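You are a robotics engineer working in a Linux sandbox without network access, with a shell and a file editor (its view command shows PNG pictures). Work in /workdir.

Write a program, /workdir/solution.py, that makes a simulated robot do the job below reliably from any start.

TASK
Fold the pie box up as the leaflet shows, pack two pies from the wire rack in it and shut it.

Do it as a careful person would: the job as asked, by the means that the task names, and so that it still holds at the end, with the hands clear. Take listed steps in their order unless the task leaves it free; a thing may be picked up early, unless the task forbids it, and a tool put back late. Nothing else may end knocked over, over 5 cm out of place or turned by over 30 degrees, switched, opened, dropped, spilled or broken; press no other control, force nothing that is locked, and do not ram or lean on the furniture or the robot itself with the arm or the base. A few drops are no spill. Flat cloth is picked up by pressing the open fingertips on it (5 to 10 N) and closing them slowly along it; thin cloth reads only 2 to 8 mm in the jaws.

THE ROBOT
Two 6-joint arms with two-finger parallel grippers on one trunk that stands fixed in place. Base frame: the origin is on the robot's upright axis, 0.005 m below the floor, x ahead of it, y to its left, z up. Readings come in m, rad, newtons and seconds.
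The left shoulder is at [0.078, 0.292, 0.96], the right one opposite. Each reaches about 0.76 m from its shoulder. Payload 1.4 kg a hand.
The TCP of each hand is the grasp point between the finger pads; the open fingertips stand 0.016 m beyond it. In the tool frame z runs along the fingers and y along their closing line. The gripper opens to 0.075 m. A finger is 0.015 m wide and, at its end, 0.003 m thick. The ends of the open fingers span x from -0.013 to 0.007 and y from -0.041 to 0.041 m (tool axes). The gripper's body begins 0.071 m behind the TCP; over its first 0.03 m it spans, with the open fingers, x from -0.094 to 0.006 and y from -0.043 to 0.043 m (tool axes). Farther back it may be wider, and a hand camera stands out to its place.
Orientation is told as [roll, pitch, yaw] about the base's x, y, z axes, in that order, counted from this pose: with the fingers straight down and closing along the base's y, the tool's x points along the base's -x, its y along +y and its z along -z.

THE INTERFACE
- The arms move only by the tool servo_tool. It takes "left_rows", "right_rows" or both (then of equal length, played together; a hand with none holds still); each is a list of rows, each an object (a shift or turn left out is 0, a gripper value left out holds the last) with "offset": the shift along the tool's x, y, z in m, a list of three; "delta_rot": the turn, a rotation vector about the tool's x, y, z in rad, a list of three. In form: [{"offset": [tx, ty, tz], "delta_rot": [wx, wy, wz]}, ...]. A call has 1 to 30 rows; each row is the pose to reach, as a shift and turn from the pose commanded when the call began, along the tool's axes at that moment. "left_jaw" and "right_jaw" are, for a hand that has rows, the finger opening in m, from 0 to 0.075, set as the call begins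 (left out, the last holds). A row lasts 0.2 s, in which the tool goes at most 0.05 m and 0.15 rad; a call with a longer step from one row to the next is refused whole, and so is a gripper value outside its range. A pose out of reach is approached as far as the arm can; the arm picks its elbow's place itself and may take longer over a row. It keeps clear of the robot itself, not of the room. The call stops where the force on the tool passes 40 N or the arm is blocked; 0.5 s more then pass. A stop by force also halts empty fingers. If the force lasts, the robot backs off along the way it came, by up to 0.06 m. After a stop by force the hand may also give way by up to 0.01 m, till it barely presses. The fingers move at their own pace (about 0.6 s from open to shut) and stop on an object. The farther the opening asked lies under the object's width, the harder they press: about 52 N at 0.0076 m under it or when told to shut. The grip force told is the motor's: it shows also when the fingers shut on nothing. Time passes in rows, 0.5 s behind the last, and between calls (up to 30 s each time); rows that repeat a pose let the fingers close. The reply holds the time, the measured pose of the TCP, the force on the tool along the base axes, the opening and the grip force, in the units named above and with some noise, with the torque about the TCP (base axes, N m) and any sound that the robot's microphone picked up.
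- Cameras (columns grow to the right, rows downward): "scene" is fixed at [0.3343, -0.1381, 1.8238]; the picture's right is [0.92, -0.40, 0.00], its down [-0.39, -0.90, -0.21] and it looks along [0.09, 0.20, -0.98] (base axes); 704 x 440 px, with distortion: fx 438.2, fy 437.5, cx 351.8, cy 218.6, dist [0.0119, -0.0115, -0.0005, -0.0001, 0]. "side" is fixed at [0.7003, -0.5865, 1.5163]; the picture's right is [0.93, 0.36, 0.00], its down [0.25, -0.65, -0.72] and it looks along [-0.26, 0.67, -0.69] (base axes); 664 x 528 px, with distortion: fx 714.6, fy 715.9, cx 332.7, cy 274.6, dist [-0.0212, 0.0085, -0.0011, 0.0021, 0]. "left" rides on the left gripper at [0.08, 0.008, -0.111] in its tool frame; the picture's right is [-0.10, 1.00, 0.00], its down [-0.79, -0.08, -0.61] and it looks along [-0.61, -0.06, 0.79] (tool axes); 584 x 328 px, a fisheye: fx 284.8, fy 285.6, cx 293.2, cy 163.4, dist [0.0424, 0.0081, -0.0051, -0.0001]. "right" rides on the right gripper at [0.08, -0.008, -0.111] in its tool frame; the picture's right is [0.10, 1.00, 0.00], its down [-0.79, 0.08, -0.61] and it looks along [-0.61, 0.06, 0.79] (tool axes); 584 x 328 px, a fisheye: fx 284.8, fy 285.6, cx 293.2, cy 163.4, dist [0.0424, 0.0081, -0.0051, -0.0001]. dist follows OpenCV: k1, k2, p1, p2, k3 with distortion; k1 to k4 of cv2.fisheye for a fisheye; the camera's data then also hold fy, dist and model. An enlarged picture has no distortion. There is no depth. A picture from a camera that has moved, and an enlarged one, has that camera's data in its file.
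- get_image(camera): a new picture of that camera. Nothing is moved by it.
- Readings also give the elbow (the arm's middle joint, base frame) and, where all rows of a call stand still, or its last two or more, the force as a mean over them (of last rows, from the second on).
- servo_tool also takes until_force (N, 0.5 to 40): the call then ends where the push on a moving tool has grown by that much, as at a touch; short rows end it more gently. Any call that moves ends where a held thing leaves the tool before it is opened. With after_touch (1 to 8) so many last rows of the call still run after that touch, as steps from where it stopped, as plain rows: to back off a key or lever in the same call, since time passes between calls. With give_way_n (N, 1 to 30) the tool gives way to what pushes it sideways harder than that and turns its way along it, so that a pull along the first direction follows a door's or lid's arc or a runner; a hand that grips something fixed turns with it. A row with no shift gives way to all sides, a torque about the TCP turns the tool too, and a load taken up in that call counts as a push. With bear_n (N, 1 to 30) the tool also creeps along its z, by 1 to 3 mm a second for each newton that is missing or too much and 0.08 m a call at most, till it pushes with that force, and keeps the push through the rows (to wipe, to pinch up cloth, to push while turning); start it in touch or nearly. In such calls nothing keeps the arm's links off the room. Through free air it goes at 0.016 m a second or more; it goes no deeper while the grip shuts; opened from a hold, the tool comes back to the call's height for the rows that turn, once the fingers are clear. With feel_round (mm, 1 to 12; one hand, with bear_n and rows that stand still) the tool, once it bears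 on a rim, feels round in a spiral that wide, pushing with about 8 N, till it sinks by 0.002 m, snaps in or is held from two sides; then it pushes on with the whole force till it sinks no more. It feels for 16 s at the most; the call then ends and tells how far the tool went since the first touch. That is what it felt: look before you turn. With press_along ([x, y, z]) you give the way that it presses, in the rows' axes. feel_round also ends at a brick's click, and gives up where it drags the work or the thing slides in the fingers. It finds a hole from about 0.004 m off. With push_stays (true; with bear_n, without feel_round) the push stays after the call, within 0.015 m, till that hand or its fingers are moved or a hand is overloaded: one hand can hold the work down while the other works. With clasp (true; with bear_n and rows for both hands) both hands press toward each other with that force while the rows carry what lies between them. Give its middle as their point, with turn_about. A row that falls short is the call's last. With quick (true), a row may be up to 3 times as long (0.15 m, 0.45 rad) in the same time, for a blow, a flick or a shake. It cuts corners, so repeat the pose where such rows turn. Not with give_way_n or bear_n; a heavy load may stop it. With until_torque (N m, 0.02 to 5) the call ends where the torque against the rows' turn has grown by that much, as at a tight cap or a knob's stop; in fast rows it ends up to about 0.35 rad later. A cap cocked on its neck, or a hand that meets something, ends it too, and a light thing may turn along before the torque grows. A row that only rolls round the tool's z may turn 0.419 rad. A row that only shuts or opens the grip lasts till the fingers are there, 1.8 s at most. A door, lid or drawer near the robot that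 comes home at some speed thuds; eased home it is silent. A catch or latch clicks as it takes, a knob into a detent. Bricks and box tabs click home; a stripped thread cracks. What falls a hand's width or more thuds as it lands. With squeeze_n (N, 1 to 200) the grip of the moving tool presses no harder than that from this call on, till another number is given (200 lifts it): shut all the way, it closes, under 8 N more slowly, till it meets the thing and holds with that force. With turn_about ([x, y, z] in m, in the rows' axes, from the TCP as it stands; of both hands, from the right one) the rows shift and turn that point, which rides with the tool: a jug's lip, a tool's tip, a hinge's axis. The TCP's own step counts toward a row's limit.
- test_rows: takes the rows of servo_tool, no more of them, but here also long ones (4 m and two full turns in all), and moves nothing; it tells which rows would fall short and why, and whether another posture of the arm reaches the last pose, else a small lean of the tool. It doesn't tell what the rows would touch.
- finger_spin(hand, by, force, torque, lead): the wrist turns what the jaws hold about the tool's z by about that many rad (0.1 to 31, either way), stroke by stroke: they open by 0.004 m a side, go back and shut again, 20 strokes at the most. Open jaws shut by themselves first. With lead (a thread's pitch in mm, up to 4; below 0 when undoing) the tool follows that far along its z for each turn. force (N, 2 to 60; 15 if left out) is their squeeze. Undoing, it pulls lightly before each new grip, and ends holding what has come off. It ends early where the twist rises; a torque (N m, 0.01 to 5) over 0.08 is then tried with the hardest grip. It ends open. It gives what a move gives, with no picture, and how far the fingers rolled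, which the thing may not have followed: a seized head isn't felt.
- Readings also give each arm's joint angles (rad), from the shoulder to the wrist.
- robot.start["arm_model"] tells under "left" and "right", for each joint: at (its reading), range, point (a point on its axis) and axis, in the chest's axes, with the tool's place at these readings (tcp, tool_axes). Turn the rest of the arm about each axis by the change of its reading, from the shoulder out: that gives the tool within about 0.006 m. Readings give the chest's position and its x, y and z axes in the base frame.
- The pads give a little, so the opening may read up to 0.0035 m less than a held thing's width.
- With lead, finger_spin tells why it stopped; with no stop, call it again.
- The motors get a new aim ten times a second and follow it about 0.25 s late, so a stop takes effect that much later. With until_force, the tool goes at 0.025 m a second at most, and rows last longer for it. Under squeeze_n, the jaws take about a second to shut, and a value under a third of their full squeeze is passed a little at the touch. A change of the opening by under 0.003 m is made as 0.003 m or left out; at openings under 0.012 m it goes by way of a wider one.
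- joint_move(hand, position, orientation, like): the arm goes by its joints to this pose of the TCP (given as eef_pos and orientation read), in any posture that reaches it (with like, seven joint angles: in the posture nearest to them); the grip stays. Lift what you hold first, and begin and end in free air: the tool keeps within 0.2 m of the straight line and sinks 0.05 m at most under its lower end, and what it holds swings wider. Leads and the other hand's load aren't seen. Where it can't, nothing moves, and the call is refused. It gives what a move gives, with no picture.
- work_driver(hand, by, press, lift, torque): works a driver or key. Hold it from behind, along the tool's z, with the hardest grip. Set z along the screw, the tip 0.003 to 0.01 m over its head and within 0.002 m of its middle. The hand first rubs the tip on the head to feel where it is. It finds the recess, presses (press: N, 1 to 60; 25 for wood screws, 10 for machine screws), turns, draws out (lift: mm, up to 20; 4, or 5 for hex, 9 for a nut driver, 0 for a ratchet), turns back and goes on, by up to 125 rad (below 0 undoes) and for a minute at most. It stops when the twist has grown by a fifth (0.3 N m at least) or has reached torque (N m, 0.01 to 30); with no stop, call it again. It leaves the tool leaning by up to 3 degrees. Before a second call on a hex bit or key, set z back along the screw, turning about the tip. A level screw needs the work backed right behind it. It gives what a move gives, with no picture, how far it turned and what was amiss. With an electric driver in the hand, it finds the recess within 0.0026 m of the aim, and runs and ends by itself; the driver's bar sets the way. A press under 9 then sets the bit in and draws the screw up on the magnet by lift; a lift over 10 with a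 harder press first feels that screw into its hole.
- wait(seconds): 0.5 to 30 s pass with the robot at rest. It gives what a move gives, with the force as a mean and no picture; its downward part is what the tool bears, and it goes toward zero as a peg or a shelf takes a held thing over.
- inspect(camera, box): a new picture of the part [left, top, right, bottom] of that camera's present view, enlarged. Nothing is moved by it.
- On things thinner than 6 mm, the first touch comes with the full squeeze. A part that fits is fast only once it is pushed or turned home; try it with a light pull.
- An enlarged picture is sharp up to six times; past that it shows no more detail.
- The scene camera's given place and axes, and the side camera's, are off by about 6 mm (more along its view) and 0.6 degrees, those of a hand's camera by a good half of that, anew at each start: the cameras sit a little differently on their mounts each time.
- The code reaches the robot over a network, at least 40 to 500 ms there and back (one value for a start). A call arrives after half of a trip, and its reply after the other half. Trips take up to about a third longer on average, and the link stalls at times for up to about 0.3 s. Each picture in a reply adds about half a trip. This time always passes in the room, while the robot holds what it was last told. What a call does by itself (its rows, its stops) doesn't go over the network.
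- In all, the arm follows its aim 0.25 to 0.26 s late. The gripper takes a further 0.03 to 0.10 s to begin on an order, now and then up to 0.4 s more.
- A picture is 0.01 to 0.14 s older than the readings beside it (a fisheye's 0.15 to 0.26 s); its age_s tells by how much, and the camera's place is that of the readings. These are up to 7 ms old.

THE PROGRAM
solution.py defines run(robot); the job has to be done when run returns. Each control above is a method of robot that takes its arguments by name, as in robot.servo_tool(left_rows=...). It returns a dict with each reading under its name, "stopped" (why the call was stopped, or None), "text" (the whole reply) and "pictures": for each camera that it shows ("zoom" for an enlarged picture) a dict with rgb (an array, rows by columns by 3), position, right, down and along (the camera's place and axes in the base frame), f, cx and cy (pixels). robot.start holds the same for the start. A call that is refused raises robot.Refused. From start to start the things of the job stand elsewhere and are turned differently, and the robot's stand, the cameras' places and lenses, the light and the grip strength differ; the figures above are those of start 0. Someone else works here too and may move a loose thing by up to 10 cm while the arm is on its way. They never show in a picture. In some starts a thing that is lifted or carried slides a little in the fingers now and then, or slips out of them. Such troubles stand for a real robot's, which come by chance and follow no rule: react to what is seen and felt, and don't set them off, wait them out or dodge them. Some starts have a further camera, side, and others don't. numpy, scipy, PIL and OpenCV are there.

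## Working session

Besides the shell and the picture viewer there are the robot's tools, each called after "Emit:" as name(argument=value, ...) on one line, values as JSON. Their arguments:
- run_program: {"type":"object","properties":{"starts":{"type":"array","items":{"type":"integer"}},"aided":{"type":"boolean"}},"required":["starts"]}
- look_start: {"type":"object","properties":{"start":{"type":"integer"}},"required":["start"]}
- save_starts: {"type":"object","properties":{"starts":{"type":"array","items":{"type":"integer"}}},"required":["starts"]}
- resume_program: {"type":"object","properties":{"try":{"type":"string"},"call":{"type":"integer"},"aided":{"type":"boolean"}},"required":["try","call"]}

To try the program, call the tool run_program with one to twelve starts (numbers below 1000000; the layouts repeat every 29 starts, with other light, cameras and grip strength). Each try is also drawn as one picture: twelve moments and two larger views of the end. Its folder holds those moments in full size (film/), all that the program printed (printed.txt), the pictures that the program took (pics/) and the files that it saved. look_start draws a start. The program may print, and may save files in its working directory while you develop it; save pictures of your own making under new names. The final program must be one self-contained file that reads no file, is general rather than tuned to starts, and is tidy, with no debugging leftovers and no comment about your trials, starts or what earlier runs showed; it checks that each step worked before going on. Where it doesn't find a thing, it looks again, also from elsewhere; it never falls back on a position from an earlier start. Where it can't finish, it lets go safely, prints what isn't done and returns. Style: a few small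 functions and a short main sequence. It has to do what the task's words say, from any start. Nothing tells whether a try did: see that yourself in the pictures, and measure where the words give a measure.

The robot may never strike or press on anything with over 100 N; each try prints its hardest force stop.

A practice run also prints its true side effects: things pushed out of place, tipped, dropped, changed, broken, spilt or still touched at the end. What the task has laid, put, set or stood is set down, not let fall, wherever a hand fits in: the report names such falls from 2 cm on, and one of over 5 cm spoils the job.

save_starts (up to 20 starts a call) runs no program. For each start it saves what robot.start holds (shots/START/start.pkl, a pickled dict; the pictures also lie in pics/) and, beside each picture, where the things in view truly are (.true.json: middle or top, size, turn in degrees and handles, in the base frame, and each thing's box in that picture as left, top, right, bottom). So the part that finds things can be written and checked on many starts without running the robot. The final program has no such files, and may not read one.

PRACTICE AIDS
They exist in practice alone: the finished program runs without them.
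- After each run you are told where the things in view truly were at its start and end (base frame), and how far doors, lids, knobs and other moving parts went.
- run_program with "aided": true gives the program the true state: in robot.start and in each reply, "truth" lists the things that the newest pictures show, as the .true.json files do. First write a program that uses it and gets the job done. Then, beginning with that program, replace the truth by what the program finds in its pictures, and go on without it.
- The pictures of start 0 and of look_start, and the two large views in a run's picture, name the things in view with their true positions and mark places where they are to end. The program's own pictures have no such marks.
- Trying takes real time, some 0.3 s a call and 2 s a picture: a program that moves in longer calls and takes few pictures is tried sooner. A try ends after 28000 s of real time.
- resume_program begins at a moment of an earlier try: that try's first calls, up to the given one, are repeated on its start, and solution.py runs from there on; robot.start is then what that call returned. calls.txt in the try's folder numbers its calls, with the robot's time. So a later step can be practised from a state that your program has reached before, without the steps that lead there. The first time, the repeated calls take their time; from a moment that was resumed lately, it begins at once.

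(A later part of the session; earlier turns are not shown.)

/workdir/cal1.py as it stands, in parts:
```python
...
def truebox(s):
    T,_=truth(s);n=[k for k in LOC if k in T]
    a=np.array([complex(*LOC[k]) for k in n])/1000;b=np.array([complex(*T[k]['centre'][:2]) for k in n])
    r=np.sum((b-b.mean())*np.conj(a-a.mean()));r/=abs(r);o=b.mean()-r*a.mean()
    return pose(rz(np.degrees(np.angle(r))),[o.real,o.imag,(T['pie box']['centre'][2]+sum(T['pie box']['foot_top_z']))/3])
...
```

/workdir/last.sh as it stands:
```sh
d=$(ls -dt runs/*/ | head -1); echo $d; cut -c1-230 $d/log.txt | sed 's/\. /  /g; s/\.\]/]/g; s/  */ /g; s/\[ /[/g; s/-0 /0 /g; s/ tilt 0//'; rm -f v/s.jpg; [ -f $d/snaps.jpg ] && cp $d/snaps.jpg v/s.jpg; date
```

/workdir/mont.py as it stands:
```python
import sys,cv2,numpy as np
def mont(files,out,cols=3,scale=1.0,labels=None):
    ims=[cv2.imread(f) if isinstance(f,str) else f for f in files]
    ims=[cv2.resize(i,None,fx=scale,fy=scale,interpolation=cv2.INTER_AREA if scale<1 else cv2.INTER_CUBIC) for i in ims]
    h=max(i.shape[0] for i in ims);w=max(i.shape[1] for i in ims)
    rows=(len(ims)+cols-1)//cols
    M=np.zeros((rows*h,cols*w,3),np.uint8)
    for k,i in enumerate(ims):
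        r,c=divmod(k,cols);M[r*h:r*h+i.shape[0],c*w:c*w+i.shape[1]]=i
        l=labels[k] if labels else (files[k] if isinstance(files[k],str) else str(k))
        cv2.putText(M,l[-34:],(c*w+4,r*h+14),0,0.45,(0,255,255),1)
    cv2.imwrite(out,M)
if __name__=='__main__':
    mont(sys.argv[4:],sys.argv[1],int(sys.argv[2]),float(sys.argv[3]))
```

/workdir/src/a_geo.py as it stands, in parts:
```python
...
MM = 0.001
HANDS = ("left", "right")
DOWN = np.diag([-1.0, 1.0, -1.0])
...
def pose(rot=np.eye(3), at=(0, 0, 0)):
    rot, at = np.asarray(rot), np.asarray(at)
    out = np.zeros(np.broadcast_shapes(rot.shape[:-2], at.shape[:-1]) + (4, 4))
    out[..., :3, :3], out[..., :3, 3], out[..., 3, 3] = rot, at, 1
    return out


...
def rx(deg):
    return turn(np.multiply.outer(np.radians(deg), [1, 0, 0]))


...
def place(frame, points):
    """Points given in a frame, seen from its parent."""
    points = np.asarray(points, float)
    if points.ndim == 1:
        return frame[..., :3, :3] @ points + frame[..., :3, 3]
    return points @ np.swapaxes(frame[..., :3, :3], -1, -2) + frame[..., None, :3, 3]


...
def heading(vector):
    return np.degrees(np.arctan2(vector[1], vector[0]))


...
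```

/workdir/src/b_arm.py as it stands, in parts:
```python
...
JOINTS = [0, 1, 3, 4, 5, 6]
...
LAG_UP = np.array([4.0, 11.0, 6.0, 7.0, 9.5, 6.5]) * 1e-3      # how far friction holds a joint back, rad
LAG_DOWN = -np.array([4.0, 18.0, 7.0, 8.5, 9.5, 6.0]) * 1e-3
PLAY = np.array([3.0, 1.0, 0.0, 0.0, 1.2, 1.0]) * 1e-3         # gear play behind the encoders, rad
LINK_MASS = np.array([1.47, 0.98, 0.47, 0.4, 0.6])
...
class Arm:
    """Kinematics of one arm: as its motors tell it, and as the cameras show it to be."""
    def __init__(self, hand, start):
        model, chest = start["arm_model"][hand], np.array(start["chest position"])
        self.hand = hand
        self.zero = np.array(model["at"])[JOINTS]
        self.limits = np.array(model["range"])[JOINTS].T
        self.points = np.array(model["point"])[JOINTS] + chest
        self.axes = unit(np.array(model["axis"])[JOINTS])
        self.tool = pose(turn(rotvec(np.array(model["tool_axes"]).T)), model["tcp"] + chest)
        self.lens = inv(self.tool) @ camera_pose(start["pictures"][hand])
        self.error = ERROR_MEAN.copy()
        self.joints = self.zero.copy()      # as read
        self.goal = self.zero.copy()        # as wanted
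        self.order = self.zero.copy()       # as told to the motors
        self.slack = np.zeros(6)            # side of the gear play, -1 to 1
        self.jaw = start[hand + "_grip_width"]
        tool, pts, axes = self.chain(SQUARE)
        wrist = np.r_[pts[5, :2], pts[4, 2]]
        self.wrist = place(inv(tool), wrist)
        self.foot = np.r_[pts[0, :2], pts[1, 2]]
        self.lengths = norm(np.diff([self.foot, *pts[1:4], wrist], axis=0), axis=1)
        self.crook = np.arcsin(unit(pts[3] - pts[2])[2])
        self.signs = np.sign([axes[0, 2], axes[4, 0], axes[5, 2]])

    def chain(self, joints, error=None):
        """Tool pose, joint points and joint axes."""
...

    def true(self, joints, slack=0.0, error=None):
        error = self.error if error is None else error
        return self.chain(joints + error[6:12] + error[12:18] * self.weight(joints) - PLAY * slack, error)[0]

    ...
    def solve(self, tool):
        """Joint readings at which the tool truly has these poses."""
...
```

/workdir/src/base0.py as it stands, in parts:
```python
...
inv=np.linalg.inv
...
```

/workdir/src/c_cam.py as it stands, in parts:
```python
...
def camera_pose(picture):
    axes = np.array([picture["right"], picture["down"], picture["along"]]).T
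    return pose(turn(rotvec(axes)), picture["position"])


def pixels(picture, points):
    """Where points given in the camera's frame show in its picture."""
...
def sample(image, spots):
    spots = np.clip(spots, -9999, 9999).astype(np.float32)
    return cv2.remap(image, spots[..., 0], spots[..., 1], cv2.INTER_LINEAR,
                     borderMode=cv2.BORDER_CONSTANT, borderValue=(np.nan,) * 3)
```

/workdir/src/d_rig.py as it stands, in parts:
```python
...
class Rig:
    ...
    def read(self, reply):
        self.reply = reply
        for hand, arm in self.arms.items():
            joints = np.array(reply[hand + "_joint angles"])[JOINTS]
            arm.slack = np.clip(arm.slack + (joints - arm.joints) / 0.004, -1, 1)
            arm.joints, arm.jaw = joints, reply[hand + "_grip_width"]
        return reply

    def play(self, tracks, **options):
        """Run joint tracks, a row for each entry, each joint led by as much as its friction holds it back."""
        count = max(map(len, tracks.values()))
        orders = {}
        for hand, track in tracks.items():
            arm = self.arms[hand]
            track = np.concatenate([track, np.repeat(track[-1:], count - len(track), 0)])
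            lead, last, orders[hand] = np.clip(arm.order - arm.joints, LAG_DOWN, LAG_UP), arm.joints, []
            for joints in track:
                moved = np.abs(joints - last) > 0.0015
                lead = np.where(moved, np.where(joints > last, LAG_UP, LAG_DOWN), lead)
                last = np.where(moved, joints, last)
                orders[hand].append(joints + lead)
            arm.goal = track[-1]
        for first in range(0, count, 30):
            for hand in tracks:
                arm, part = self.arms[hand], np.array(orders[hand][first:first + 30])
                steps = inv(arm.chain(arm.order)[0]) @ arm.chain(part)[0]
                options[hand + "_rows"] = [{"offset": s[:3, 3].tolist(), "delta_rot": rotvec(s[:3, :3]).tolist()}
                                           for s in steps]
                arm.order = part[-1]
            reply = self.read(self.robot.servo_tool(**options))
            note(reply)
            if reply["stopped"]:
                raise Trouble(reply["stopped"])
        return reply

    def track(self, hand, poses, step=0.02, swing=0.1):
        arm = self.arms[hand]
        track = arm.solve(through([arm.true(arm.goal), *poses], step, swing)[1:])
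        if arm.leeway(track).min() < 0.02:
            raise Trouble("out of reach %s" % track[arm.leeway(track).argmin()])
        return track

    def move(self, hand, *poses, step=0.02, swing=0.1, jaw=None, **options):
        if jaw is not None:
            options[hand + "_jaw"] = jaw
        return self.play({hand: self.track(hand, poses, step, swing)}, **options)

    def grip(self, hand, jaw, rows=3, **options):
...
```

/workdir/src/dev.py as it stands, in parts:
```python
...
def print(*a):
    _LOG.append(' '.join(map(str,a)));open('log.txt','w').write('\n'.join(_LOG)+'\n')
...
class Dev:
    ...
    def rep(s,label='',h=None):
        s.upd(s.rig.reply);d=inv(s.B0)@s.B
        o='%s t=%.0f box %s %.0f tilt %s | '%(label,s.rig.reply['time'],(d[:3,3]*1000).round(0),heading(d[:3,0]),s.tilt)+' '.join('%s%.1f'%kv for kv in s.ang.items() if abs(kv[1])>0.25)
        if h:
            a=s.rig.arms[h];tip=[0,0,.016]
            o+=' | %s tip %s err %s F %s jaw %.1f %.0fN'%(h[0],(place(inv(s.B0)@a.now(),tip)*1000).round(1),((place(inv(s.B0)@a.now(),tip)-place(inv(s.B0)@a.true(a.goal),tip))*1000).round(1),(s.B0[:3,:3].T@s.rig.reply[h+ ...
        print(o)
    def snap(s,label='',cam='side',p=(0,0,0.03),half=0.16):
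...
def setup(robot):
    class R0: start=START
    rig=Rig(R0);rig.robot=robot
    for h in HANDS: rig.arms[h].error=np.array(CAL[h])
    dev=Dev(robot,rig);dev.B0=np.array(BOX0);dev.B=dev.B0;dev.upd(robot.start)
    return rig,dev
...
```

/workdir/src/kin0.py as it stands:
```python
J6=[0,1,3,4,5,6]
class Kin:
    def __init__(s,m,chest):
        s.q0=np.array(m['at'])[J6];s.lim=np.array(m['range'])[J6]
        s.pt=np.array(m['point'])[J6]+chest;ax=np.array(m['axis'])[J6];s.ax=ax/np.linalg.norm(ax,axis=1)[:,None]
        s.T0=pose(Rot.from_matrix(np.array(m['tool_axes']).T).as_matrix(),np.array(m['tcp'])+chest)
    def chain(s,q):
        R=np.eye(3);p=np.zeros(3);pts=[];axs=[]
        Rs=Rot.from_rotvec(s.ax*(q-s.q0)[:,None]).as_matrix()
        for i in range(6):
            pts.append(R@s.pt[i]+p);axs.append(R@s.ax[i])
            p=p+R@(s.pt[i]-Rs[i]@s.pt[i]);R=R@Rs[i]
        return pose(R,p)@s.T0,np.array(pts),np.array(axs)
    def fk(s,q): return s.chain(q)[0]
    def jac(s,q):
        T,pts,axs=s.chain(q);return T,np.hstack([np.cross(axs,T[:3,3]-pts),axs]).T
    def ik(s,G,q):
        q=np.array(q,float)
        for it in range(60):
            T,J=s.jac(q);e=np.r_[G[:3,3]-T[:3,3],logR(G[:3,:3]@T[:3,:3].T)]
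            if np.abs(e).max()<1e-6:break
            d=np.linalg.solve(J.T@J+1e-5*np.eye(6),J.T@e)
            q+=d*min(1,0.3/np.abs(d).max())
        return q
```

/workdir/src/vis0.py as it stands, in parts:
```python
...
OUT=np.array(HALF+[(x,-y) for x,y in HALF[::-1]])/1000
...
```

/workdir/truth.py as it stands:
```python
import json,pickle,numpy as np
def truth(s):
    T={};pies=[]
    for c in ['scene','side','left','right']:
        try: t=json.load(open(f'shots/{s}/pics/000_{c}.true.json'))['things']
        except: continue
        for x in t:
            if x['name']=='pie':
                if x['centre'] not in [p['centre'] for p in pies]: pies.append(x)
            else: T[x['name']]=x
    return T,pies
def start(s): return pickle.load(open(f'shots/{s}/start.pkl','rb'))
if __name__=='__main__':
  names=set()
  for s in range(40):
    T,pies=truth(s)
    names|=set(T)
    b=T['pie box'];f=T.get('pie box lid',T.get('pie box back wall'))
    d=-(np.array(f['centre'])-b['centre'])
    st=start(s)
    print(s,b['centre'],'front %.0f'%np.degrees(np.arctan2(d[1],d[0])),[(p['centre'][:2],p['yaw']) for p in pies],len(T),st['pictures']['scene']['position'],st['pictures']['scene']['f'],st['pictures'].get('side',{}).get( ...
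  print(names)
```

```bash
cd /workdir && sh last.sh
```

```text
runs/020_start1/
down t=7 box [0 0 0] 0 | | l tip [0.3 95.6 -3 ] err [0.3 -0.9 21.6] F [-7 -9 14] jaw 74.7 0N
jaw t=9 box [0 0 0] 0 | | l tip [0.7 97.7 -3.4] err [0.8 1.2 21.1] F [-3 -3 12] jaw 69.0 6N
th5 65.8 t=11 box [0 -1 0] -1 | RS3.6 | l tip [0.7 99.5 -0.9] err [0.7 0.2 21.4] F [4 6 7] jaw 65.1 6N
th10 62.6 t=12 box [0 -2 0] -1 | RS8.1 | l tip [0 99.9 1 ] err [0.1 -0.9 21.1] F [3 4 9] jaw 61.8 3N
th15 59.5 t=13 box [0 -3 0] -1 | | l tip [0.5 101.7 4.1] err [0.5 -0.3 22.1] F [2 3 8] jaw 57.9 0N
th21 56.6 t=15 box [1 -2 0] -1 | | l tip [0.3 100.8 6.1] err [0.3 -2.1 21.5] F [3 0 11] jaw 54.9 0N
th27 53.7 t=16 box [0 -1 0] -1 | | l tip [0.1 99.9 9 ] err [0.1 -3.5 21.8] F [4 -2 11] jaw 51.9 0N
th34 50.9 t=18 box [5 12 0] 0 | | l tip [3.6 109.3 12.8] err [3.7 5.6 22.7] F [1 -1 9] jaw 48.6 0N
w47 t=21 box [5 12 0] 0 | | l tip [5.7 110.1 9.2] err [5.8 7.7 18 ] F [-3 -6 8] jaw 48.6 0N
w42 t=23 box [4 14 0] 0 | | l tip [6.1 109.6 3.4] err [6.1 9.1 16.7] F [-3 -5 9] jaw 41.4 0N
w34 t=24 box [5 15 0] 0 | | l tip [6.8 107.8 0.1] err [6.9 11.4 17 ] F [-3 -4 8] jaw 33.3 0N
w22 t=26 box [4 16 0] 0 | | l tip [5.6 104.4 0 ] err [5.7 14 16.9] F [6 7 4] jaw 22.2 0N
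w12 t=27 box [4 17 0] 0 | | l tip [5.2 100.9 -0.9] err [5.2 15.5 16.1] F [2 4 5] jaw 12.0 0N
w2 t=28 box [5 18 0] 0 | | l tip [6.1 97.2 -0.5] err [6.1 16.7 16.5] F [4 5 5] jaw 2.1 0N
open t=31 box [5 10 0] -1 | | l tip [8.6 103.2 0.7] err [8.7 22.7 17.7] F [1 4 4] jaw 39.9 0N
up t=33 box [4 8 0] -1 | | l tip [-1.8 80.9 86.1] err [-1.8 0.9 -1.4] F [-1 1 -4] jaw 40.2 0N
wait t=40 box [4 8 0] -1 | | l tip [-2 81 86.1] err [-1.9 1.1 -1.4] F [0 -1 -2] jaw 40.2 0N
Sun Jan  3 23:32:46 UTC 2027
```

```bash
cd /workdir && ls runs/00[3-6]*/*.pkl; python3 - <<'EOF'
import numpy as np,pickle
exec(''.join(open(f'src/{f}.py').read() for f in ['a_geo','b_arm','c_cam']))
np.set_printoptions(precision=3,suppress=True,linewidth=200)
from truth import start
from cal1 import truebox
st=start(1);a=Arm('left',st);a.error=np.array(pickle.load(open('CAL.pkl','rb'))[1,'left']);B=truebox(1)
for roll,p,F,T,d in [(-0.6,[-1.1,103.4,-3.9],[3,4,19],[-0.867,0.107,-0.1],[-3,76,44,-142,15,5]),(2.5,[0.3,103.4,-0.8],[4,4,14],[-0.796,0.045,-0.02],[1,61,32,-126,7,7]),(14.3,[1.1,102.6,4.5],[2,2,17],[-0.886,0.099,-0.11],[2,66,27,-94,-29,10]),(18.5,[2.6,99.2,1.4],[-1,-3,15],[-0.385,0.095,-0.09],[-9,55,20,-78,-37,8])]:
    q=a.solve(B@pose(rx(roll)@DOWN,np.array(p)*MM)@pose(at=[0,0,-.0135]))
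    M,P,A=a.chain(q);F=B[:3,:3]@F;T=B[:3,:3]@T
    tau=-(A*(np.cross(M[:3,3]-P,F)+T)).sum(1);print(tau,tau/np.array(d)*1000)
EOF
```

```text
runs/005_start1/log.pkl
runs/005_start7/log.pkl
runs/006_start1/log.pkl
runs/006_start4/log.pkl
runs/006_start7/log.pkl
[-0.0371  7.6418  4.6042  0.0099 -0.0585  0.228 ] [ 12.3577 100.5501 104.6402  -0.0695  -3.8985  45.6083]
[-0.2614  5.9751  4.1923  0.5278  0.1126  0.188 ] [-261.4359   97.9532  131.0103   -4.1886   16.0886   26.861 ]
[-0.2208  6.3297  3.8242  0.2373 -0.3085  0.3629] [-110.4157   95.9046  141.6384   -2.5241   10.6392   36.2934]
[-0.5511  4.6595  1.4732 -0.6041 -0.473   0.1849] [61.2343 84.7183 73.6619  7.7449 12.783  23.1146]
```

```bash
cd /workdir && python3 - <<'EOF'
import numpy as np,pickle
exec(''.join(open(f'src/{f}.py').read() for f in ['a_geo','b_arm','c_cam']))
np.set_printoptions(precision=3,suppress=True,linewidth=200)
from truth import start
for s in(1,7,4):
  st=start(s);L=pickle.load(open(f'runs/006_start{s}/log.pkl','rb'))
  for hand in HANDS:
    a=Arm(hand,st);D=[];Tq=[]
    for h,qq,r in L:
        if h!=hand: continue
        q=np.array(r[h+'_joint angles'])[JOINTS]
        if np.abs(q-qq[1]).max()>0.05: continue
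        M,P,A=a.chain(q);F=r[h+'_contact_force'];T=r[h+'_torque']
        Tq.append(-(A*(np.cross(M[:3,3]-P,F)+T)).sum(1));D.append(qq[1]-q)
    D=np.array(D);Tq=np.array(Tq)
    print(s,hand,len(D),'K',np.array([np.polyfit(D[:,j],Tq[:,j],1)[0] for j in range(6)]).round(),'corr',np.array([np.corrcoef(D[:,j],Tq[:,j])[0,1] for j in range(6)]).round(2),Tq.std(0).round(2))
EOF
```

```text
1 left 16 K [ 47.  -8.  91. -20.   9.   6.] corr [ 0.55 -0.28  0.84 -0.33  0.49  0.42] [0.39 0.34 1.09 0.71 0.2  0.13]Traceback (most recent call last):
  File "<stdin>", line 16, in <module>
IndexError: too many indices for array: array is 1-dimensional, but 2 were indexed
```

```bash
cd /workdir && cat > src/t.py <<'EOF'
def main(robot):
    rig,dev=setup(robot);B=dev.B0
    def P(R,p,pt=(0,0,13.5)): return B@pose(R@DOWN,np.array(p)*MM)@pose(at=-np.array(pt)*MM)
    h='left';A=rig.arms[h];L=[]
    rig.move(h,P(rx(0),(0,0,60)),P(rx(0),(0,0,10)),jaw=0.0)
    rig.move(h,P(rx(0),(0,0,0)),step=0.003);dev.rep('down',h)
    q=A.joints.copy();M,Pt,Ax=A.chain(q);tip=place(M,[0,0,.0135])
    K=np.array([80,80,80,10,10,10.])
    rng=np.random.default_rng(0)
    for F,T in [([0,0,0],0),([0,0,-10],0),([0,0,-20],0),([4,0,-20],0),([-4,0,-20],0),([0,4,-20],0),([0,-4,-20],0),([0,0,-20],.3),([0,0,-20],-.3),([0,0,-20],0),([0,0,-10],0),([0,0,-20],0),([0,7,-20],0),([0,10,-20],0),([0,14,-20],0),([0,0,-20],0),([0,0,0],0)]:
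        tau=(Ax*(np.cross(tip-Pt,F)+[0,0,T])).sum(1)
        r=rig.play({h:np.linspace(A.goal,q+tau/K,5)[1:]});dev.rep(str(F),h)
        M2,P2,A2=A.chain(A.joints)
        tq=-(A2*(np.cross(M2[:3,3]-P2,r[h+'_contact_force'])+r[h+'_torque'])).sum(1)
        print('   ',((A.joints-q)*1000).round(),((A.order-A.joints)*1000).round(),tq.round(2))
        L.append(np.r_[A.order-A.joints,tq])
    L=np.array(L)
    if 'truth' in robot.start: print([np.polyfit(L[:,j],L[:,6+j],1).round(2) for j in range(6)])
    rig.move(h,P(rx(0),(0,0,60)))
EOF
python3 build.py 1 t
```

```text
dry calls 20
```

Emit:
run_program(starts=[1], aided=true)

```text
start 1: the program ran to its end; ended at 37 s after 20 calls; force stops 0; side effects: none; picture: runs/021_start1/film.png
truly, at the start (base frame, m): pie box middle [0.352, 0.151, 0.725], turned 23.0 degrees; pie middle [0.383, -0.16, 0.751], turned -173.0 degrees; pie box inside top [0.351, 0.152, 0.726], turned 23.0 degrees; pie middle [0.471, -0.155, 0.751], turned -180.0 degrees; wire rack middle [0.427, -0.157, 0.73], turned 93.0 degrees; pie box inner wall middle [0.41, 0.01, 0.725], turned to -0.0 degrees (shut 90.0, open 0.0); pie box wall top middle [0.399, 0.036, 0.725], turned to -0.0 degrees (shut 90.0, open 0.0); pie box left front ear middle [0.289, 0.022, 0.725], turned to -0.0 degrees (shut 90.0, open 0.0); pie box back wall middle [0.315, 0.238, 0.725], turned to -0.0 degrees (shut 90.0, open 0.0); pie box left back ear middle [0.217, 0.197, 0.725], turned to 0.0 degrees (shut 90.0, open 0.0); pie box left side middle [0.253, 0.109, 0.725], turned to 0.0 degrees (shut 90.0, open 0.0); pie box front wall middle [0.388, 0.063, 0.725], turned to -0.0 degrees (shut 90.0, open 0.0); pie box lid middle [0.281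, 0.321, 0.725], turned to 0.0 degrees (shut 90.0, open 0.0); pie box left lid wing middle [0.191, 0.287, 0.725], turned to 0.0 degrees (shut 90.0, open 0.0); pie box right back ear middle [0.415, 0.279, 0.725], turned to 0.0 degrees (shut 90.0, open 0.0); pie box right side middle [0.451, 0.192, 0.725], turned to -0.0 degrees (shut 90.0, open 0.0)
truly, at the end (base frame, m): pie box middle [0.342, 0.182, 0.725], turned 22.0 degrees; pie middle [0.383, -0.16, 0.751], turned -173.0 degrees; pie box inside top [0.342, 0.184, 0.727], turned 22.0 degrees; pie middle [0.471, -0.155, 0.751], turned -180.0 degrees; pie box front wall middle [0.378, 0.094, 0.725], turned to 0.0 degrees (shut 90.0, open 0.0); pie box wall top middle [0.389, 0.068, 0.725], turned to 0.0 degrees (shut 90.0, open 0.0); pie box left side middle [0.243, 0.141, 0.725], turned to 0.0 degrees (shut 90.0, open 0.0); pie box right side middle [0.441, 0.223, 0.725], turned to 0.1 degrees (shut 90.0, open 0.0); pie box inner wall middle [0.4, 0.041, 0.725], turned to 0.0 degrees (shut 90.0, open 0.0); pie box left front ear middle [0.279, 0.054, 0.725], turned to 0.0 degrees (shut 90.0, open 0.0); pie box right front ear middle [0.477, 0.135, 0.725], turned to 0.0 degrees (shut 90.0, open 0.0); pie box back wall middle [0.306, 0.27, 0.725], turned to -0.0 degrees (shut 90.0, open 0.0); pie box left back ear middle [0.207, 0.229, 0.725], turned to 0.0 degrees (shut 90.0, open 0.0); pie box right back ear middle [0.405, 0.31, 0.725], turned to 0.0 degrees (shut 90.0, open 0.0); wire rack middle [0.427, -0.157, 0.73], turned 93.0 degrees; pie box lid middle [0.272, 0.353, 0.725], turned to 0.0 degrees (shut 90.0, open 0.0)
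truly, parts that move: pie box inner wall turns from 90 (shut) to 0 (open) degrees: -0 at the start, -0 to -0 on the way, 0 at the end; pie box wall top turns from 90 (shut) to 0 (open) degrees: -0 at the start, -0 to -0 on the way, 0 at the end; pie box left front ear turns from 90 (shut) to 0 (open) degrees: -0 at the start, -0 to -0 on the way, 0 at the end; pie box back wall turns from 90 (shut) to 0 (open) degrees: -0 at the start, -0 to -0 on the way, -0 at the end; pie box left back ear turns from 90 (shut) to 0 (open) degrees: 0 at the start, 0 to 0 on the way, 0 at the end; pie box left side turns from 90 (shut) to 0 (open) degrees: 0 at the start, 0 to 0 on the way, 0 at the end; pie box front wall turns from 90 (shut) to 0 (open) degrees: -0 at the start, -0 to -0 on the way, 0 at the end; pie box lid turns from 90 (shut) to 0 (open) degrees: 0 at the start, 0 to 0 on the way, 0 at the end
```

```bash
cd /workdir && sh last.sh | sed 's/err \[[^]]*\]//; s/jaw.*//'
```

```text
runs/021_start1/
down t=6 box [0 0 0] 0 | | l tip [-1.1 0 -0.3]  F [0 0 4] 
[0, 0, 0] t=7 box [0 0 0] 0 | | l tip [-1.2 -0.3 0.8]  F [6 5 -4] 
 [0 -5 1 3 -1 1] [3 -13 5 4 -6 5] [0.12 0.51 2.63 1.86 -0.16 0.28]
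[0, 0, -10] t=9 box [0 0 0] 0 | | l tip [-1.7 -1.1 -1.2]  F [-1 -1 12] 
 [0 0 5 -4 -3 0] [3 49 19 -35 -26 -7] [-0.01 3.38 1.12 -0.72 -0.27 0 ]
[0, 0, -20] t=11 box [0 0 0] 0 | | l tip [-1.9 -1.1 -2.1]  F [0 -1 21] 
 [-1 3 5 -6 -3 0] [4 85 37 -63 -45 -7] [-0.14 6.24 2.52 -0.93 -0.46 -0.19]
[4, 0, -20] t=13 box [0 0 0] 0 | | l tip [-2 0.4 -1.4]  F [-2 -3 15] 
 [-5 0 5 -7 4 -2] [-7 49 5 -149 5 -21] [-0.46 3.7 0.52 -1.39 -0.17 -0.17]
[-4, 0, -20] t=14 box [0 0 0] 0 | | l tip [-4.6 -5.6 -3.1]  F [2 4 21] 
 [4 5 10 3 -7 3] [8 93 50 30 -78 18] [0.63 7.04 4.27 0.03 -0.87 0.18]
[0, 4, -20] t=16 box [0 0 0] 0 | | l tip [-3 -1.2 -1.6]  F [1 -4 15] 
 [-3 3 3 1 7 0] [-15 62 37 -17 26 -14] [-1.25 4.28 1.5 -0.8 0.34 -0.19]
[0, -4, -20] t=18 box [0 0 0] 0 | | l tip [0.4 -1.2 -1.5]  F [-6 2 17] 
 [4 2 1 -6 -3 3] [14 50 16 -117 -106 9] [1.49 4.46 0.87 -1.44 -1.15 0.1 ]
[0, 0, -20] t=20 box [0 0 0] 0 | | l tip [-1.8 -1.8 -2.3]  F [2 0 19] 
 [-3 5 3 -4 2 14] [-5 83 39 -50 -30 21] [-0.49 6.04 3.08 -0.43 -0.23 0.09]
[0, 0, -20] t=22 box [0 0 0] 0 | | l tip [-1.7 -1.7 -2.3]  F [1 0 23] 
 [4 5 3 -2 -1 -14] [4 83 39 -67 -47 -23] [-0.28 7.16 3.62 -0.42 -0.45 -0.15]
[0, 0, -20] t=23 box [0 0 0] 0 | | l tip [-1.6 -1.3 -2 ]  F [0 0 20] 
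 [-1 5 1 0 -1 -9] [-3 83 41 -69 -47 14] [0 6.21 2.96 -0.58 -0.51 0.08]
[0, 0, -10] t=25 box [0 0 0] 0 | | l tip [-1.8 -1 -0.7]  F [1 -1 6] 
 [-1 0 1 3 2 -7] [-2 20 10 -26 -12 13] [-0.37 2.13 1.12 -0.05 -0.07 0.06]
[0, 0, -20] t=27 box [0 0 0] 0 | | l tip [-1.7 -1.3 -1.9]  F [-1 -1 21] 
 [-1 5 1 0 0 -6] [-1 83 41 -69 -48 11] [0.02 6.06 2.28 -1.08 -0.58 0.03]
[0, 7, -20] t=28 box [0 0 0] 0 | | l tip [-7.4 -3 -2.4]  F [8 -3 20] 
 [-3 7 6 12 11 -9] [-26 91 56 28 68 -11] [-2.23 7.03 4.7 0.44 0.86 -0.16]
[0, 10, -20] t=30 box [-7 3 0] 0 | | l tip [-14.5 0.6 -2.4]  F [9 -3 19] 
 [-7 12 6 22 44 -9] [-33 91 64 58 81 -16] [-2.68 7.04 4.96 0.72 1.05 -0.13]
[0, 14, -20] t=32 box [-45 10 0] 0 | | l tip [-55.2 7.8 -0.6]  F [7 -1 15] 
 [-31 33 24 87 170 -25] [-23 76 58 47 17 -7] [-1.7 5.47 3.8 0.41 0.26 -0.17]
[0, 0, -20] t=34 box [-44 9 0] 0 | | l tip [-46.3 7.5 -0.6]  F [-2 7 11] 
 [-21 24 19 73 143 -18] [25 35 10 -142 -191 23] [1.7 3.41 2.13 -0.16 -1.76 0.4 ]
[0, 0, 0] t=36 box [-33 3 0] -1 | | l tip [-10.7 0.5 1.2]  F [1 0 -6] 
 [-1 0 0 29 30 -4] [5 -18 -7 -22 -20 10] [-0.22 -1.6 -0.59 0.26 0.1 0.05]
[array([75.61, -0.12]), array([69.56, 0.53]), array([63.11, 0.52]), array([9.35, 0.11]), array([10.54, 0.04]), array([9.6, 0 ])]
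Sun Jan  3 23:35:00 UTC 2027
```

```bash
cd /workdir
python3 - <<'EOF'
s=open('src/b_arm.py').read()
s=s.replace("PLAY = np","STIFFNESS = np.array([80.0, 80, 80, 10, 10, 10])              # of the joints, N m per rad\nPLAY = np")
s=s.replace("        self.slack = np.zeros(6) ","        self.load = np.zeros(6)             # part of the order that makes the tool push\n        self.slack = np.zeros(6) ")
s=s.replace("    def true(self,","""    def strain(self, joints, force, point):
        \"\"\"How far the motors must be led for this point of the tool to push with this force.\"\"\"
        tool, points, axes = self.chain(joints)
        levers = place(tool, point)[..., None, :] - points
        return (axes * np.cross(levers, force)).sum(-1) / STIFFNESS

    def true(self,""")
open('src/b_arm.py','w').write(s)
s=open('src/d_rig.py').read()
s=s.replace("def play(self, tracks, **options):","def play(self, tracks, push=None, **options):")
s=s.replace("np.clip(arm.order - arm.joints, LAG_DOWN, LAG_UP), arm.joints, []\n            for joints in track:","np.clip(arm.order - arm.load - arm.goal, LAG_DOWN, LAG_UP), (arm.goal if arm.load.any() else arm.joints), []\n            part = np.linspace(0, 1, count + 1)[1:, None]\n            loads = arm.load * (1 - part) + part * (arm.strain(track[-1], *push) if push else 0)\n            arm.load = loads[-1]\n            for joints, load in zip(track, loads):")
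s=s.replace("append(joints + lead)","append(joints + lead + load)")
open('src/d_rig.py','w').write(s)
EOF
cat > src/t.py <<'EOF'
def main(robot):
    rig,dev=setup(robot);B=dev.B0
    def P(R,p,pt=(0,0,14.5)): return B@pose(R@DOWN,np.array(p)*MM)@pose(at=-np.array(pt)*MM)
    h='left'
    def span(th,yi,D=0):
        t=np.radians(th);O=np.array([81.5+50.8*np.cos(t)+1.6*np.sin(t),50.8*np.sin(t)-1.6*np.cos(t)]);I=np.array([yi,1.6])
        m=(O+I)/2;return P(rx(heading(O-I)),(0,m[0],m[1]-D)),norm(O-I)*MM
    rig.move(h,span(0,61,-60)[0],span(0,61,-10)[0],jaw=0.075)
    rig.move(h,span(0,61,1)[0],step=0.003)
    T=span(0,61,2)[0]
    rig.move(h,T,T,T,push=([0,0,-22],[0,-.03,.0145]));dev.rep('down',h)
    rig.grip(h,0.067,rows=1);dev.rep('jaw',h)
    dev.snap('sq',h)
    for th,yi in[(5,66.5),(10,69.5),(15,72.3),(21,75),(27,77.7),(34,80.5)]:
        T,w=span(th,yi,2)
        rig.move(h,T,step=0.003,swing=0.04,jaw=w-0.002,push=([0,0,-22],[0,-w/2,.0145]));dev.rep('th%d %.1f'%(th,w*1000),h)
    dev.snap('sq',h)
    dev.snap('roll',p=(0,.1,0.02),half=.1)
    for a,w in[(25,45),(15,40),(5,32),(0,22),(0,12),(0,2)]:
        rig.move(h,P(rx(a),(0,79.5,0),(0,-w/2,14.5)),step=0.004,swing=0.06,jaw=w*MM,push=([0,0,-18],[0,-w/2000,.0145]));dev.rep('w%d'%w,h)
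    dev.snap('sq',h)
    dev.snap('roll',p=(0,.1,0.02),half=.1)
    rig.move(h,P(rx(0),(0,81,5)),jaw=0.03);dev.rep('open',h)
    rig.move(h,P(rx(0),(0,80,90)));dev.rep('up',h)
    rig.grip(h,0.04,rows=30);dev.rep('wait',h)
    dev.snap('roll')
EOF
python3 build.py 1 t
```

```text
EXC AssertionError() [('run', 337), ('main', 361), ('move', 284), ('play', 268), ('servo_tool', 20)]
dry calls 17
```

Emit:
run_program(starts=[1], aided=true)

```text
start 1: the program ran to its end; ended at 30 s after 22 calls; force stops 0; side effects: pie box right side is still touched; picture: runs/022_start1/film.png
truly, at the start (base frame, m): pie box middle [0.352, 0.151, 0.725], turned 23.0 degrees; pie middle [0.383, -0.16, 0.751], turned -173.0 degrees; pie box inside top [0.351, 0.152, 0.726], turned 23.0 degrees; pie middle [0.471, -0.155, 0.751], turned -180.0 degrees; wire rack middle [0.427, -0.157, 0.73], turned 93.0 degrees; pie box inner wall middle [0.41, 0.01, 0.725], turned to -0.0 degrees (shut 90.0, open 0.0); pie box wall top middle [0.399, 0.036, 0.725], turned to -0.0 degrees (shut 90.0, open 0.0); pie box left front ear middle [0.289, 0.022, 0.725], turned to -0.0 degrees (shut 90.0, open 0.0); pie box back wall middle [0.315, 0.238, 0.725], turned to -0.0 degrees (shut 90.0, open 0.0); pie box left back ear middle [0.217, 0.197, 0.725], turned to 0.0 degrees (shut 90.0, open 0.0); pie box left side middle [0.253, 0.109, 0.725], turned to 0.0 degrees (shut 90.0, open 0.0); pie box front wall middle [0.388, 0.063, 0.725], turned to -0.0 degrees (shut 90.0, open 0.0); pie box lid middle [0.281, 0.321, 0.725], turned to 0.0 degrees (shut 90.0, open 0.0); pie box left lid wing middle [0.191, 0.287, 0.725], turned to 0.0 degrees (shut 90.0, open 0.0);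 pie box right back ear middle [0.415, 0.279, 0.725], turned to 0.0 degrees (shut 90.0, open 0.0); pie box right side middle [0.451, 0.192, 0.725], turned to -0.0 degrees (shut 90.0, open 0.0)
truly, at the end (base frame, m): pie box middle [0.35, 0.149, 0.725], turned 22.0 degrees; pie middle [0.383, -0.16, 0.751], turned -173.0 degrees; pie box inside top [0.35, 0.151, 0.726], turned 22.0 degrees; pie middle [0.471, -0.155, 0.751], turned -180.0 degrees; pie box right side middle [0.45, 0.19, 0.725], turned to -0.0 degrees (shut 90.0, open 0.0); pie box right front ear middle [0.485, 0.102, 0.725], turned to 0.1 degrees (shut 90.0, open 0.0); pie box right back ear middle [0.414, 0.277, 0.725], turned to 0.4 degrees (shut 90.0, open 0.0); pie box front wall middle [0.386, 0.062, 0.725], turned to 0.1 degrees (shut 90.0, open 0.0); pie box back wall middle [0.315, 0.237, 0.725], turned to 0.0 degrees (shut 90.0, open 0.0); pie box wall top middle [0.397, 0.035, 0.725], turned to -0.0 degrees (shut 90.0, open 0.0); pie box inner wall middle [0.408, 0.008, 0.725], turned to -0.0 degrees (shut 90.0, open 0.0); pie box right lid wing middle [0.369, 0.359, 0.725], turned to 0.0 degrees (shut 90.0, open 0.0); pie box left side middle [0.251, 0.109, 0.725], turned to 0.0 degrees (shut 90.0, open 0.0); pie box lid middle [0.281, 0.32, 0.725], turned to -0.0 degrees (shut 90.0, open 0.0); wire rack middle [0.427, -0.157, 0.73], turned 93.0 degrees; pie box left front ear middle [0.287, 0.021, 0.725], turned to 0.1 degrees (shut 90.0, open 0.0)
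truly, parts that move: pie box inner wall turns from 90 (shut) to 0 (open) degrees: -0 at the start, -0 to -0 on the way, -0 at the end; pie box wall top turns from 90 (shut) to 0 (open) degrees: -0 at the start, -0 to -0 on the way, -0 at the end; pie box left front ear turns from 90 (shut) to 0 (open) degrees: -0 at the start, -0 to 0.1 on the way, 0.1 at the end; pie box back wall turns from 90 (shut) to 0 (open) degrees: -0 at the start, -0 to 0.1 on the way, 0 at the end; pie box left back ear turns from 90 (shut) to 0 (open) degrees: 0 at the start, 0 to 0 on the way, 0 at the end; pie box left side turns from 90 (shut) to 0 (open) degrees: 0 at the start, 0 to 0.1 on the way, 0 at the end; pie box front wall turns from 90 (shut) to 0 (open) degrees: -0 at the start, -0 to 0.1 on the way, 0.1 at the end; pie box lid turns from 90 (shut) to 0 (open) degrees: 0 at the start, -0.1 to 0 on the way, -0 at the end
```

```bash
cd /workdir && sh last.sh
```

```text
runs/022_start1/
down t=7 box [0 0 0] 0 | | l tip [-0.2 96.1 -4.8] err [-0.2 -0.4 -1.2] F [0 -3 24] jaw 74.4 0N
jaw t=9 box [0 0 0] 0 | RS0.4 | l tip [-0.6 96.6 -4.7] err [-0.6 0.1 -1.2] F [2 -1 21] jaw 70.2 15N
th5 65.8 t=11 box [0 -1 0] -1 | RS4.2 | l tip [-0.7 98.1 -2.6] err [-0.6 -1.2 -1.3] F [3 4 18] jaw 66.3 10N
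th10 62.6 t=12 box [0 -2 0] -1 | RS8.9 | l tip [-0.5 97.8 -0.4] err [-0.5 -2.9 -1.3] F [3 5 19] jaw 62.1 9N
th15 59.5 t=13 box [0 -3 0] -1 | RS12.6 | l tip [0.1 97.4 1.3] err [0.1 -4.4 -1.8] F [1 1 19] jaw 58.5 7N
th21 56.6 t=15 box [0 -4 0] -1 | | l tip [0.1 96.2 3.7] err [0.1 -6.4 -2 ] F [4 2 20] jaw 54.3 0N
th27 53.7 t=16 box [0 -4 0] -1 | | l tip [-1.5 93.8 5.3] err [-1.5 -9.3 -2.9] F [2 2 20] jaw 50.4 0N
th34 50.9 t=18 box [0 -4 0] -1 | | l tip [-3.2 91.7 7.3] err [-3.1 -11.5 -3.6] F [1 1 21] jaw 50.4 0N
w45 t=21 box [0 -4 0] -1 | | l tip [0.1 91.5 6.7] err [0.1 -9 -1.3] F [0 -4 22] jaw 44.7 0N
w40 t=22 box [0 -3 0] -1 | | l tip [0.2 90.7 2.3] err [0.2 -8.4 -1.3] F [-2 -5 21] jaw 39.3 0N
w32 t=24 box [0 -3 0] -1 | | l tip [0.8 89.5 -1.3] err [0.8 -6 -1.1] F [-2 -6 20] jaw 32.4 0N
w22 t=25 box [1 -2 0] -1 | | l tip [0.9 85.3 -2.4] err [1 -5.1 -0.9] F [-2 -5 19] jaw 22.2 0N
w12 t=27 box [1 -2 0] -1 | RB0.4 | l tip [1.8 86.5 -2.5] err [1.8 1.1 -1 ] F [4 4 15] jaw 12.9 4N
w2 t=28 box [1 -2 0] -1 | RB0.4 | l tip [1.3 83.7 -2.9] err [1.3 3.3 -1.4] F [-2 0 14] jaw 2.1 0N
EXC Refused('row 1 steps farther than a row can; nothing moved') [('run', 337), ('main', 361), ('move', 284), ('play', 268), ('call', 68), ('_answer', 54)]
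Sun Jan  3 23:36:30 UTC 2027
```

```bash
cd /workdir && cat > src/t.py <<'EOF'
def main(robot):
    rig,dev=setup(robot);B=dev.B0
    def P(R,p,pt=(0,0,14.5)): return B@pose(R@DOWN,np.array(p)*MM)@pose(at=-np.array(pt)*MM)
    h='left'
    def span(th,yi,D=0):
        t=np.radians(th);O=np.array([81.5+50.8*np.cos(t)+1.6*np.sin(t),50.8*np.sin(t)-1.6*np.cos(t)]);I=np.array([yi,1.6])
        m=(O+I)/2;return P(rx(heading(O-I)),(0,m[0],m[1]-D)),norm(O-I)*MM
    rig.move(h,span(0,61,-60)[0])
    for sq in(17,25,40):
        t0=rig.reply['time'];rig.move(h,span(0,61,-55)[0],span(0,61,-60)[0],jaw=0.0,squeeze_n=sq);print(sq,rig.reply['time']-t0,rig.arms[h].jaw)
        rig.grip(h,0.075,squeeze_n=200,rows=1)
    for k in range(3):
        B=dev.B0=dev.B
        rig.move(h,span(0,61,-60)[0],span(0,61,-10)[0],jaw=0.075)
        rig.move(h,span(0,61,1)[0],step=0.003)
        T=span(0,61,2)[0]
        rig.move(h,T,T,T,push=([0,0,-26],[0,-.03,.0145]));dev.rep('down',h)
        rig.grip(h,0.0,rows=1,squeeze_n=8);dev.rep('jaw',h)
        dev.snap('sq',h)
        rig.move(h,*[span(th,yi,2)[0] for th,yi in[(3,64),(9,67),(16,70),(23,72),(30,74),(37,76)]],swing=0.14,jaw=0.0,squeeze_n=20,push=([0,0,-26],[0,-.028,.0145]));dev.rep('roll',h)
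        dev.snap('sq',h)
        if dev.ang.get('RS',0)>20: break
        T=span(10,76,-4)[0];rig.move(h,T,T,T,jaw=0.075,squeeze_n=200);dev.rep('off',h)
    else: return
    dev.snap('roll',p=(0,.1,0.02),half=.1)
    for a,w in[(25,45),(15,40),(5,32),(0,22),(0,12),(0,2)]:
        rig.move(h,P(rx(a),(0,79.5,0),(0,-w/2,14.5)),step=0.004,swing=0.06,jaw=w*MM,squeeze_n=200,push=([0,0,-18],[0,-w/2000,.0145]));dev.rep('w%d'%w,h)
    dev.snap('sq',h)
    dev.snap('roll',p=(0,.1,0.02),half=.1)
    rig.move(h,*[P(rx(0),(0,81,5))]*3,jaw=0.03);dev.rep('open',h)
    rig.move(h,P(rx(0),(0,80,90)));dev.rep('up',h)
    rig.grip(h,0.04,rows=30);dev.rep('wait',h)
    dev.snap('roll')
EOF
python3 build.py 1 t
```

```text
dry calls 25
```

Emit:
run_program(starts=[1], aided=true)

```text
start 1: the program ran to its end; ended at 27 s after 13 calls; force stops 1, the hardest at 40 N; side effects: pie box is still touched; picture: runs/023_start1/film.png
truly, at the start (base frame, m): pie box middle [0.352, 0.151, 0.725], turned 23.0 degrees; pie middle [0.383, -0.16, 0.751], turned -173.0 degrees; pie box inside top [0.351, 0.152, 0.726], turned 23.0 degrees; pie middle [0.471, -0.155, 0.751], turned -180.0 degrees; wire rack middle [0.427, -0.157, 0.73], turned 93.0 degrees; pie box inner wall middle [0.41, 0.01, 0.725], turned to -0.0 degrees (shut 90.0, open 0.0); pie box wall top middle [0.399, 0.036, 0.725], turned to -0.0 degrees (shut 90.0, open 0.0); pie box left front ear middle [0.289, 0.022, 0.725], turned to -0.0 degrees (shut 90.0, open 0.0); pie box back wall middle [0.315, 0.238, 0.725], turned to -0.0 degrees (shut 90.0, open 0.0); pie box left back ear middle [0.217, 0.197, 0.725], turned to 0.0 degrees (shut 90.0, open 0.0); pie box left side middle [0.253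, 0.109, 0.725], turned to 0.0 degrees (shut 90.0, open 0.0); pie box front wall middle [0.388, 0.063, 0.725], turned to -0.0 degrees (shut 90.0, open 0.0); pie box lid middle [0.281, 0.321, 0.725], turned to 0.0 degrees (shut 90.0, open 0.0); pie box left lid wing middle [0.191, 0.287, 0.725], turned to 0.0 degrees (shut 90.0, open 0.0); pie box right back ear middle [0.415, 0.279, 0.725], turned to 0.0 degrees (shut 90.0, open 0.0); pie box right side middle [0.451, 0.192, 0.725], turned to -0.0 degrees (shut 90.0, open 0.0)
truly, at the end (base frame, m): pie box middle [0.351, 0.15, 0.725], turned 22.0 degrees; pie middle [0.383, -0.16, 0.751], turned -173.0 degrees; pie box inside top [0.35, 0.152, 0.727], turned 22.0 degrees; pie middle [0.471, -0.155, 0.751], turned -180.0 degrees; pie box right side middle [0.449, 0.191, 0.732], turned to 15.3 degrees (shut 90.0, open 0.0); pie box right front ear middle [0.485, 0.103, 0.732], turned to 0.0 degrees (shut 90.0, open 0.0); pie box right back ear middle [0.413, 0.278, 0.732], turned to 0.0 degrees (shut 90.0, open 0.0); pie box front wall middle [0.387, 0.063, 0.725], turned to 0.1 degrees (shut 90.0, open 0.0); pie box back wall middle [0.315, 0.238, 0.725], turned to 0.0 degrees (shut 90.0, open 0.0); pie box wall top middle [0.398, 0.036, 0.725], turned to -0.0 degrees (shut 90.0, open 0.0); pie box inner wall middle [0.409, 0.01, 0.725], turned to -0.0 degrees (shut 90.0, open 0.0); pie box right lid wing middle [0.368, 0.36, 0.725], turned to 0.0 degrees (shut 90.0, open 0.0); pie box left side middle [0.252, 0.11, 0.725], turned to 0.0 degrees (shut 90.0, open 0.0); wire rack middle [0.427, -0.157, 0.73], turned 93.0 degrees; pie box lid middle [0.281, 0.321, 0.725], turned to -0.0 degrees (shut 90.0, open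 0.0); pie box left front ear middle [0.288, 0.022, 0.725], turned to 0.0 degrees (shut 90.0, open 0.0)
truly, parts that move: pie box inner wall turns from 90 (shut) to 0 (open) degrees: -0 at the start, -0 to -0 on the way, -0 at the end; pie box wall top turns from 90 (shut) to 0 (open) degrees: -0 at the start, -0 to -0 on the way, -0 at the end; pie box left front ear turns from 90 (shut) to 0 (open) degrees: -0 at the start, -0 to -0 on the way, 0 at the end; pie box back wall turns from 90 (shut) to 0 (open) degrees: -0 at the start, -0 to -0 on the way, 0 at the end; pie box left back ear turns from 90 (shut) to 0 (open) degrees: 0 at the start, 0 to 0 on the way, 0 at the end; pie box left side turns from 90 (shut) to 0 (open) degrees: 0 at the start, 0 to 0 on the way, 0 at the end; pie box front wall turns from 90 (shut) to 0 (open) degrees: -0 at the start, -0 to 0.1 on the way, 0.1 at the end; pie box lid turns from 90 (shut) to 0 (open) degrees: 0 at the start, 0 to 0 on the way, -0 at the end
```

```bash
cd /workdir && sh last.sh
```

```text
runs/023_start1/
17 1.6999999999999997 0.0576
25 1.4000000000000004 0.0513
40 1.299999999999999 0.0438
down t=18 box [0 0 0] 0 | | l tip [0.4 97.3 -5.8] err [0.4 0.8 -2.3] F [0 1 26] jaw 74.7 0N
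jaw t=23 box [0 1 0] 0 | | l tip [-0.1 97.1 -5.7] err [0 0.6 -2.2] F [1 0 29] jaw 71.7 12N
NOTE stopped in row 6 (left hand): the force on the tool passed its limit at 40 N (the readings are from after the stop); the commanded pose is now the measured one ['stops so far: 1, the hardest at 40 N', 'stopped in row 6 (left 
EXC Trouble('stopped in row 6 (left hand): the force on the tool passed its limit at 40 N (the readings are from after the stop); the commanded pose is now the measured one') [('run', 337), ('main', 358), ('move', 284), ('play', 2
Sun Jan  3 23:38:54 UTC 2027
```

```bash
cd /workdir
cat rect.py mont.py; python3 -c "
from truth import *
T,p=truth(0);print(list(T))"
```

```text
import json,cv2,numpy as np
def loadpic(f):
    c=json.load(open(f.replace('.png','.json')));c={k:(np.array(v) if isinstance(v,list) else v) for k,v in c.items()};c['rgb']=cv2.imread(f)[...,::-1].copy();return c
def proj(c,P):
    d=P-c['position'];z=d@c['along'];return np.stack([c['cx']+c['f']*(d@c['right'])/z,c['cy']+c['f']*(d@c['down'])/z],-1)
if __name__=='__main__':
    out=[]
    for f in['005','006']:
        c=loadpic(f'runs/003_start7/pics/{f}_zoom.png')
        S=3.6
        X,Y=np.meshgrid(np.arange(-310,200,1/S),np.arange(150,-150,-1/S))
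        a=np.radians(-58.6)
        P=np.stack([0.4813+(X*np.cos(a)-Y*np.sin(a))/1000,0.0887+(X*np.sin(a)+Y*np.cos(a))/1000,0*X+0.7248],-1)
        uv=proj(c,P).astype(np.float32)
        im=cv2.remap(c['rgb'][...,::-1],uv[...,0],uv[...,1],cv2.INTER_CUBIC)
        im=cv2.convertScaleAbs(im,alpha=1.6,beta=-40)
        for x in range(-300,200,10):
            for y in range(-140,150,10):
                cv2.circle(im,(int((x+310)*S),int((150-y)*S)),2 if x%50==0 and y%50==0 else 1,(255,0,0),-1)
        out.append(im)
    cv2.imwrite('v/a.jpg',np.vstack(out))
import sys,cv2,numpy as np
def mont(files,out,cols=3,scale=1.0,labels=None):
    ims=[cv2.imread(f) if isinstance(f,str) else f for f in files]
    ims=[cv2.resize(i,None,fx=scale,fy=scale,interpolation=cv2.INTER_AREA if scale<1 else cv2.INTER_CUBIC) for i in ims]
    h=max(i.shape[0] for i in ims);w=max(i.shape[1] for i in ims)
    rows=(len(ims)+cols-1)//cols
    M=np.zeros((rows*h,cols*w,3),np.uint8)
    for k,i in enumerate(ims):
        r,c=divmod(k,cols);M[r*h:r*h+i.shape[0],c*w:c*w+i.shape[1]]=i
        l=labels[k] if labels else (files[k] if isinstance(files[k],str) else str(k))
        cv2.putText(M,l[-34:],(c*w+4,r*h+14),0,0.45,(0,255,255),1)
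    cv2.imwrite(out,M)
if __name__=='__main__':
    mont(sys.argv[4:],sys.argv[1],int(sys.argv[2]),float(sys.argv[3]))
['pie box', 'pie box inside', 'pie box left lid wing', 'pie box lid', 'pie box lid flap', 'pie box left back ear', 'pie box back wall', 'pie box right lid wing', 'pie box left side', 'pie box right back ear', 'pie box right side', 'pie box left front ear', 'pie box front wall', 'pie box wall top']
```

```bash
cd /workdir && cat > lay.py <<'EOF'
import numpy as np,pickle
from truth import *
from cal1 import truebox,OUT
from mont import mont
exec(''.join(open(f'src/{f}.py').read() for f in ['a_geo','b_arm','c_cam']))
ims=[];S=240
for s in range(29):
    st=start(s);B=truebox(s)
    Y,X=np.meshgrid(np.arange(.72,-.6,-1/S),np.arange(.92,0.02,-1/S));P=np.stack([X,Y,0*X+B[2,3]],-1)
    im=np.full(P.shape,np.nan,np.float32)
    for cam in('side','scene','left','right'):
        c=st['pictures'][cam];v=sample(c['rgb'].astype(np.float32),pixels(c,place(inv(camera_pose(c)),P)));v*=140/c['rgb'].mean()
        im=np.where(np.isnan(im),v,im)
    im=np.clip(np.nan_to_num(im),0,255).astype(np.uint8)[...,::-1].copy()
    f=lambda p:(int((.72-p[1])*S),int((.92-p[0])*S))
    cv2.polylines(im,[np.array([f(place(B,[*p,0])) for p in OUT])],True,(255,0,0))
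    for p in truth(s)[1]: cv2.circle(im,f(p['centre']),4,(0,0,255),-1)
    for y in(.3,-.3): cv2.circle(im,f((.06,y)),int(.45*S),(0,255,0));cv2.circle(im,f((.06,y)),3,(0,255,0),-1)
    ims.append(im)
mont(ims,'v/a.jpg',6)
EOF
python3 lay.py
```

```text
(no output)
```

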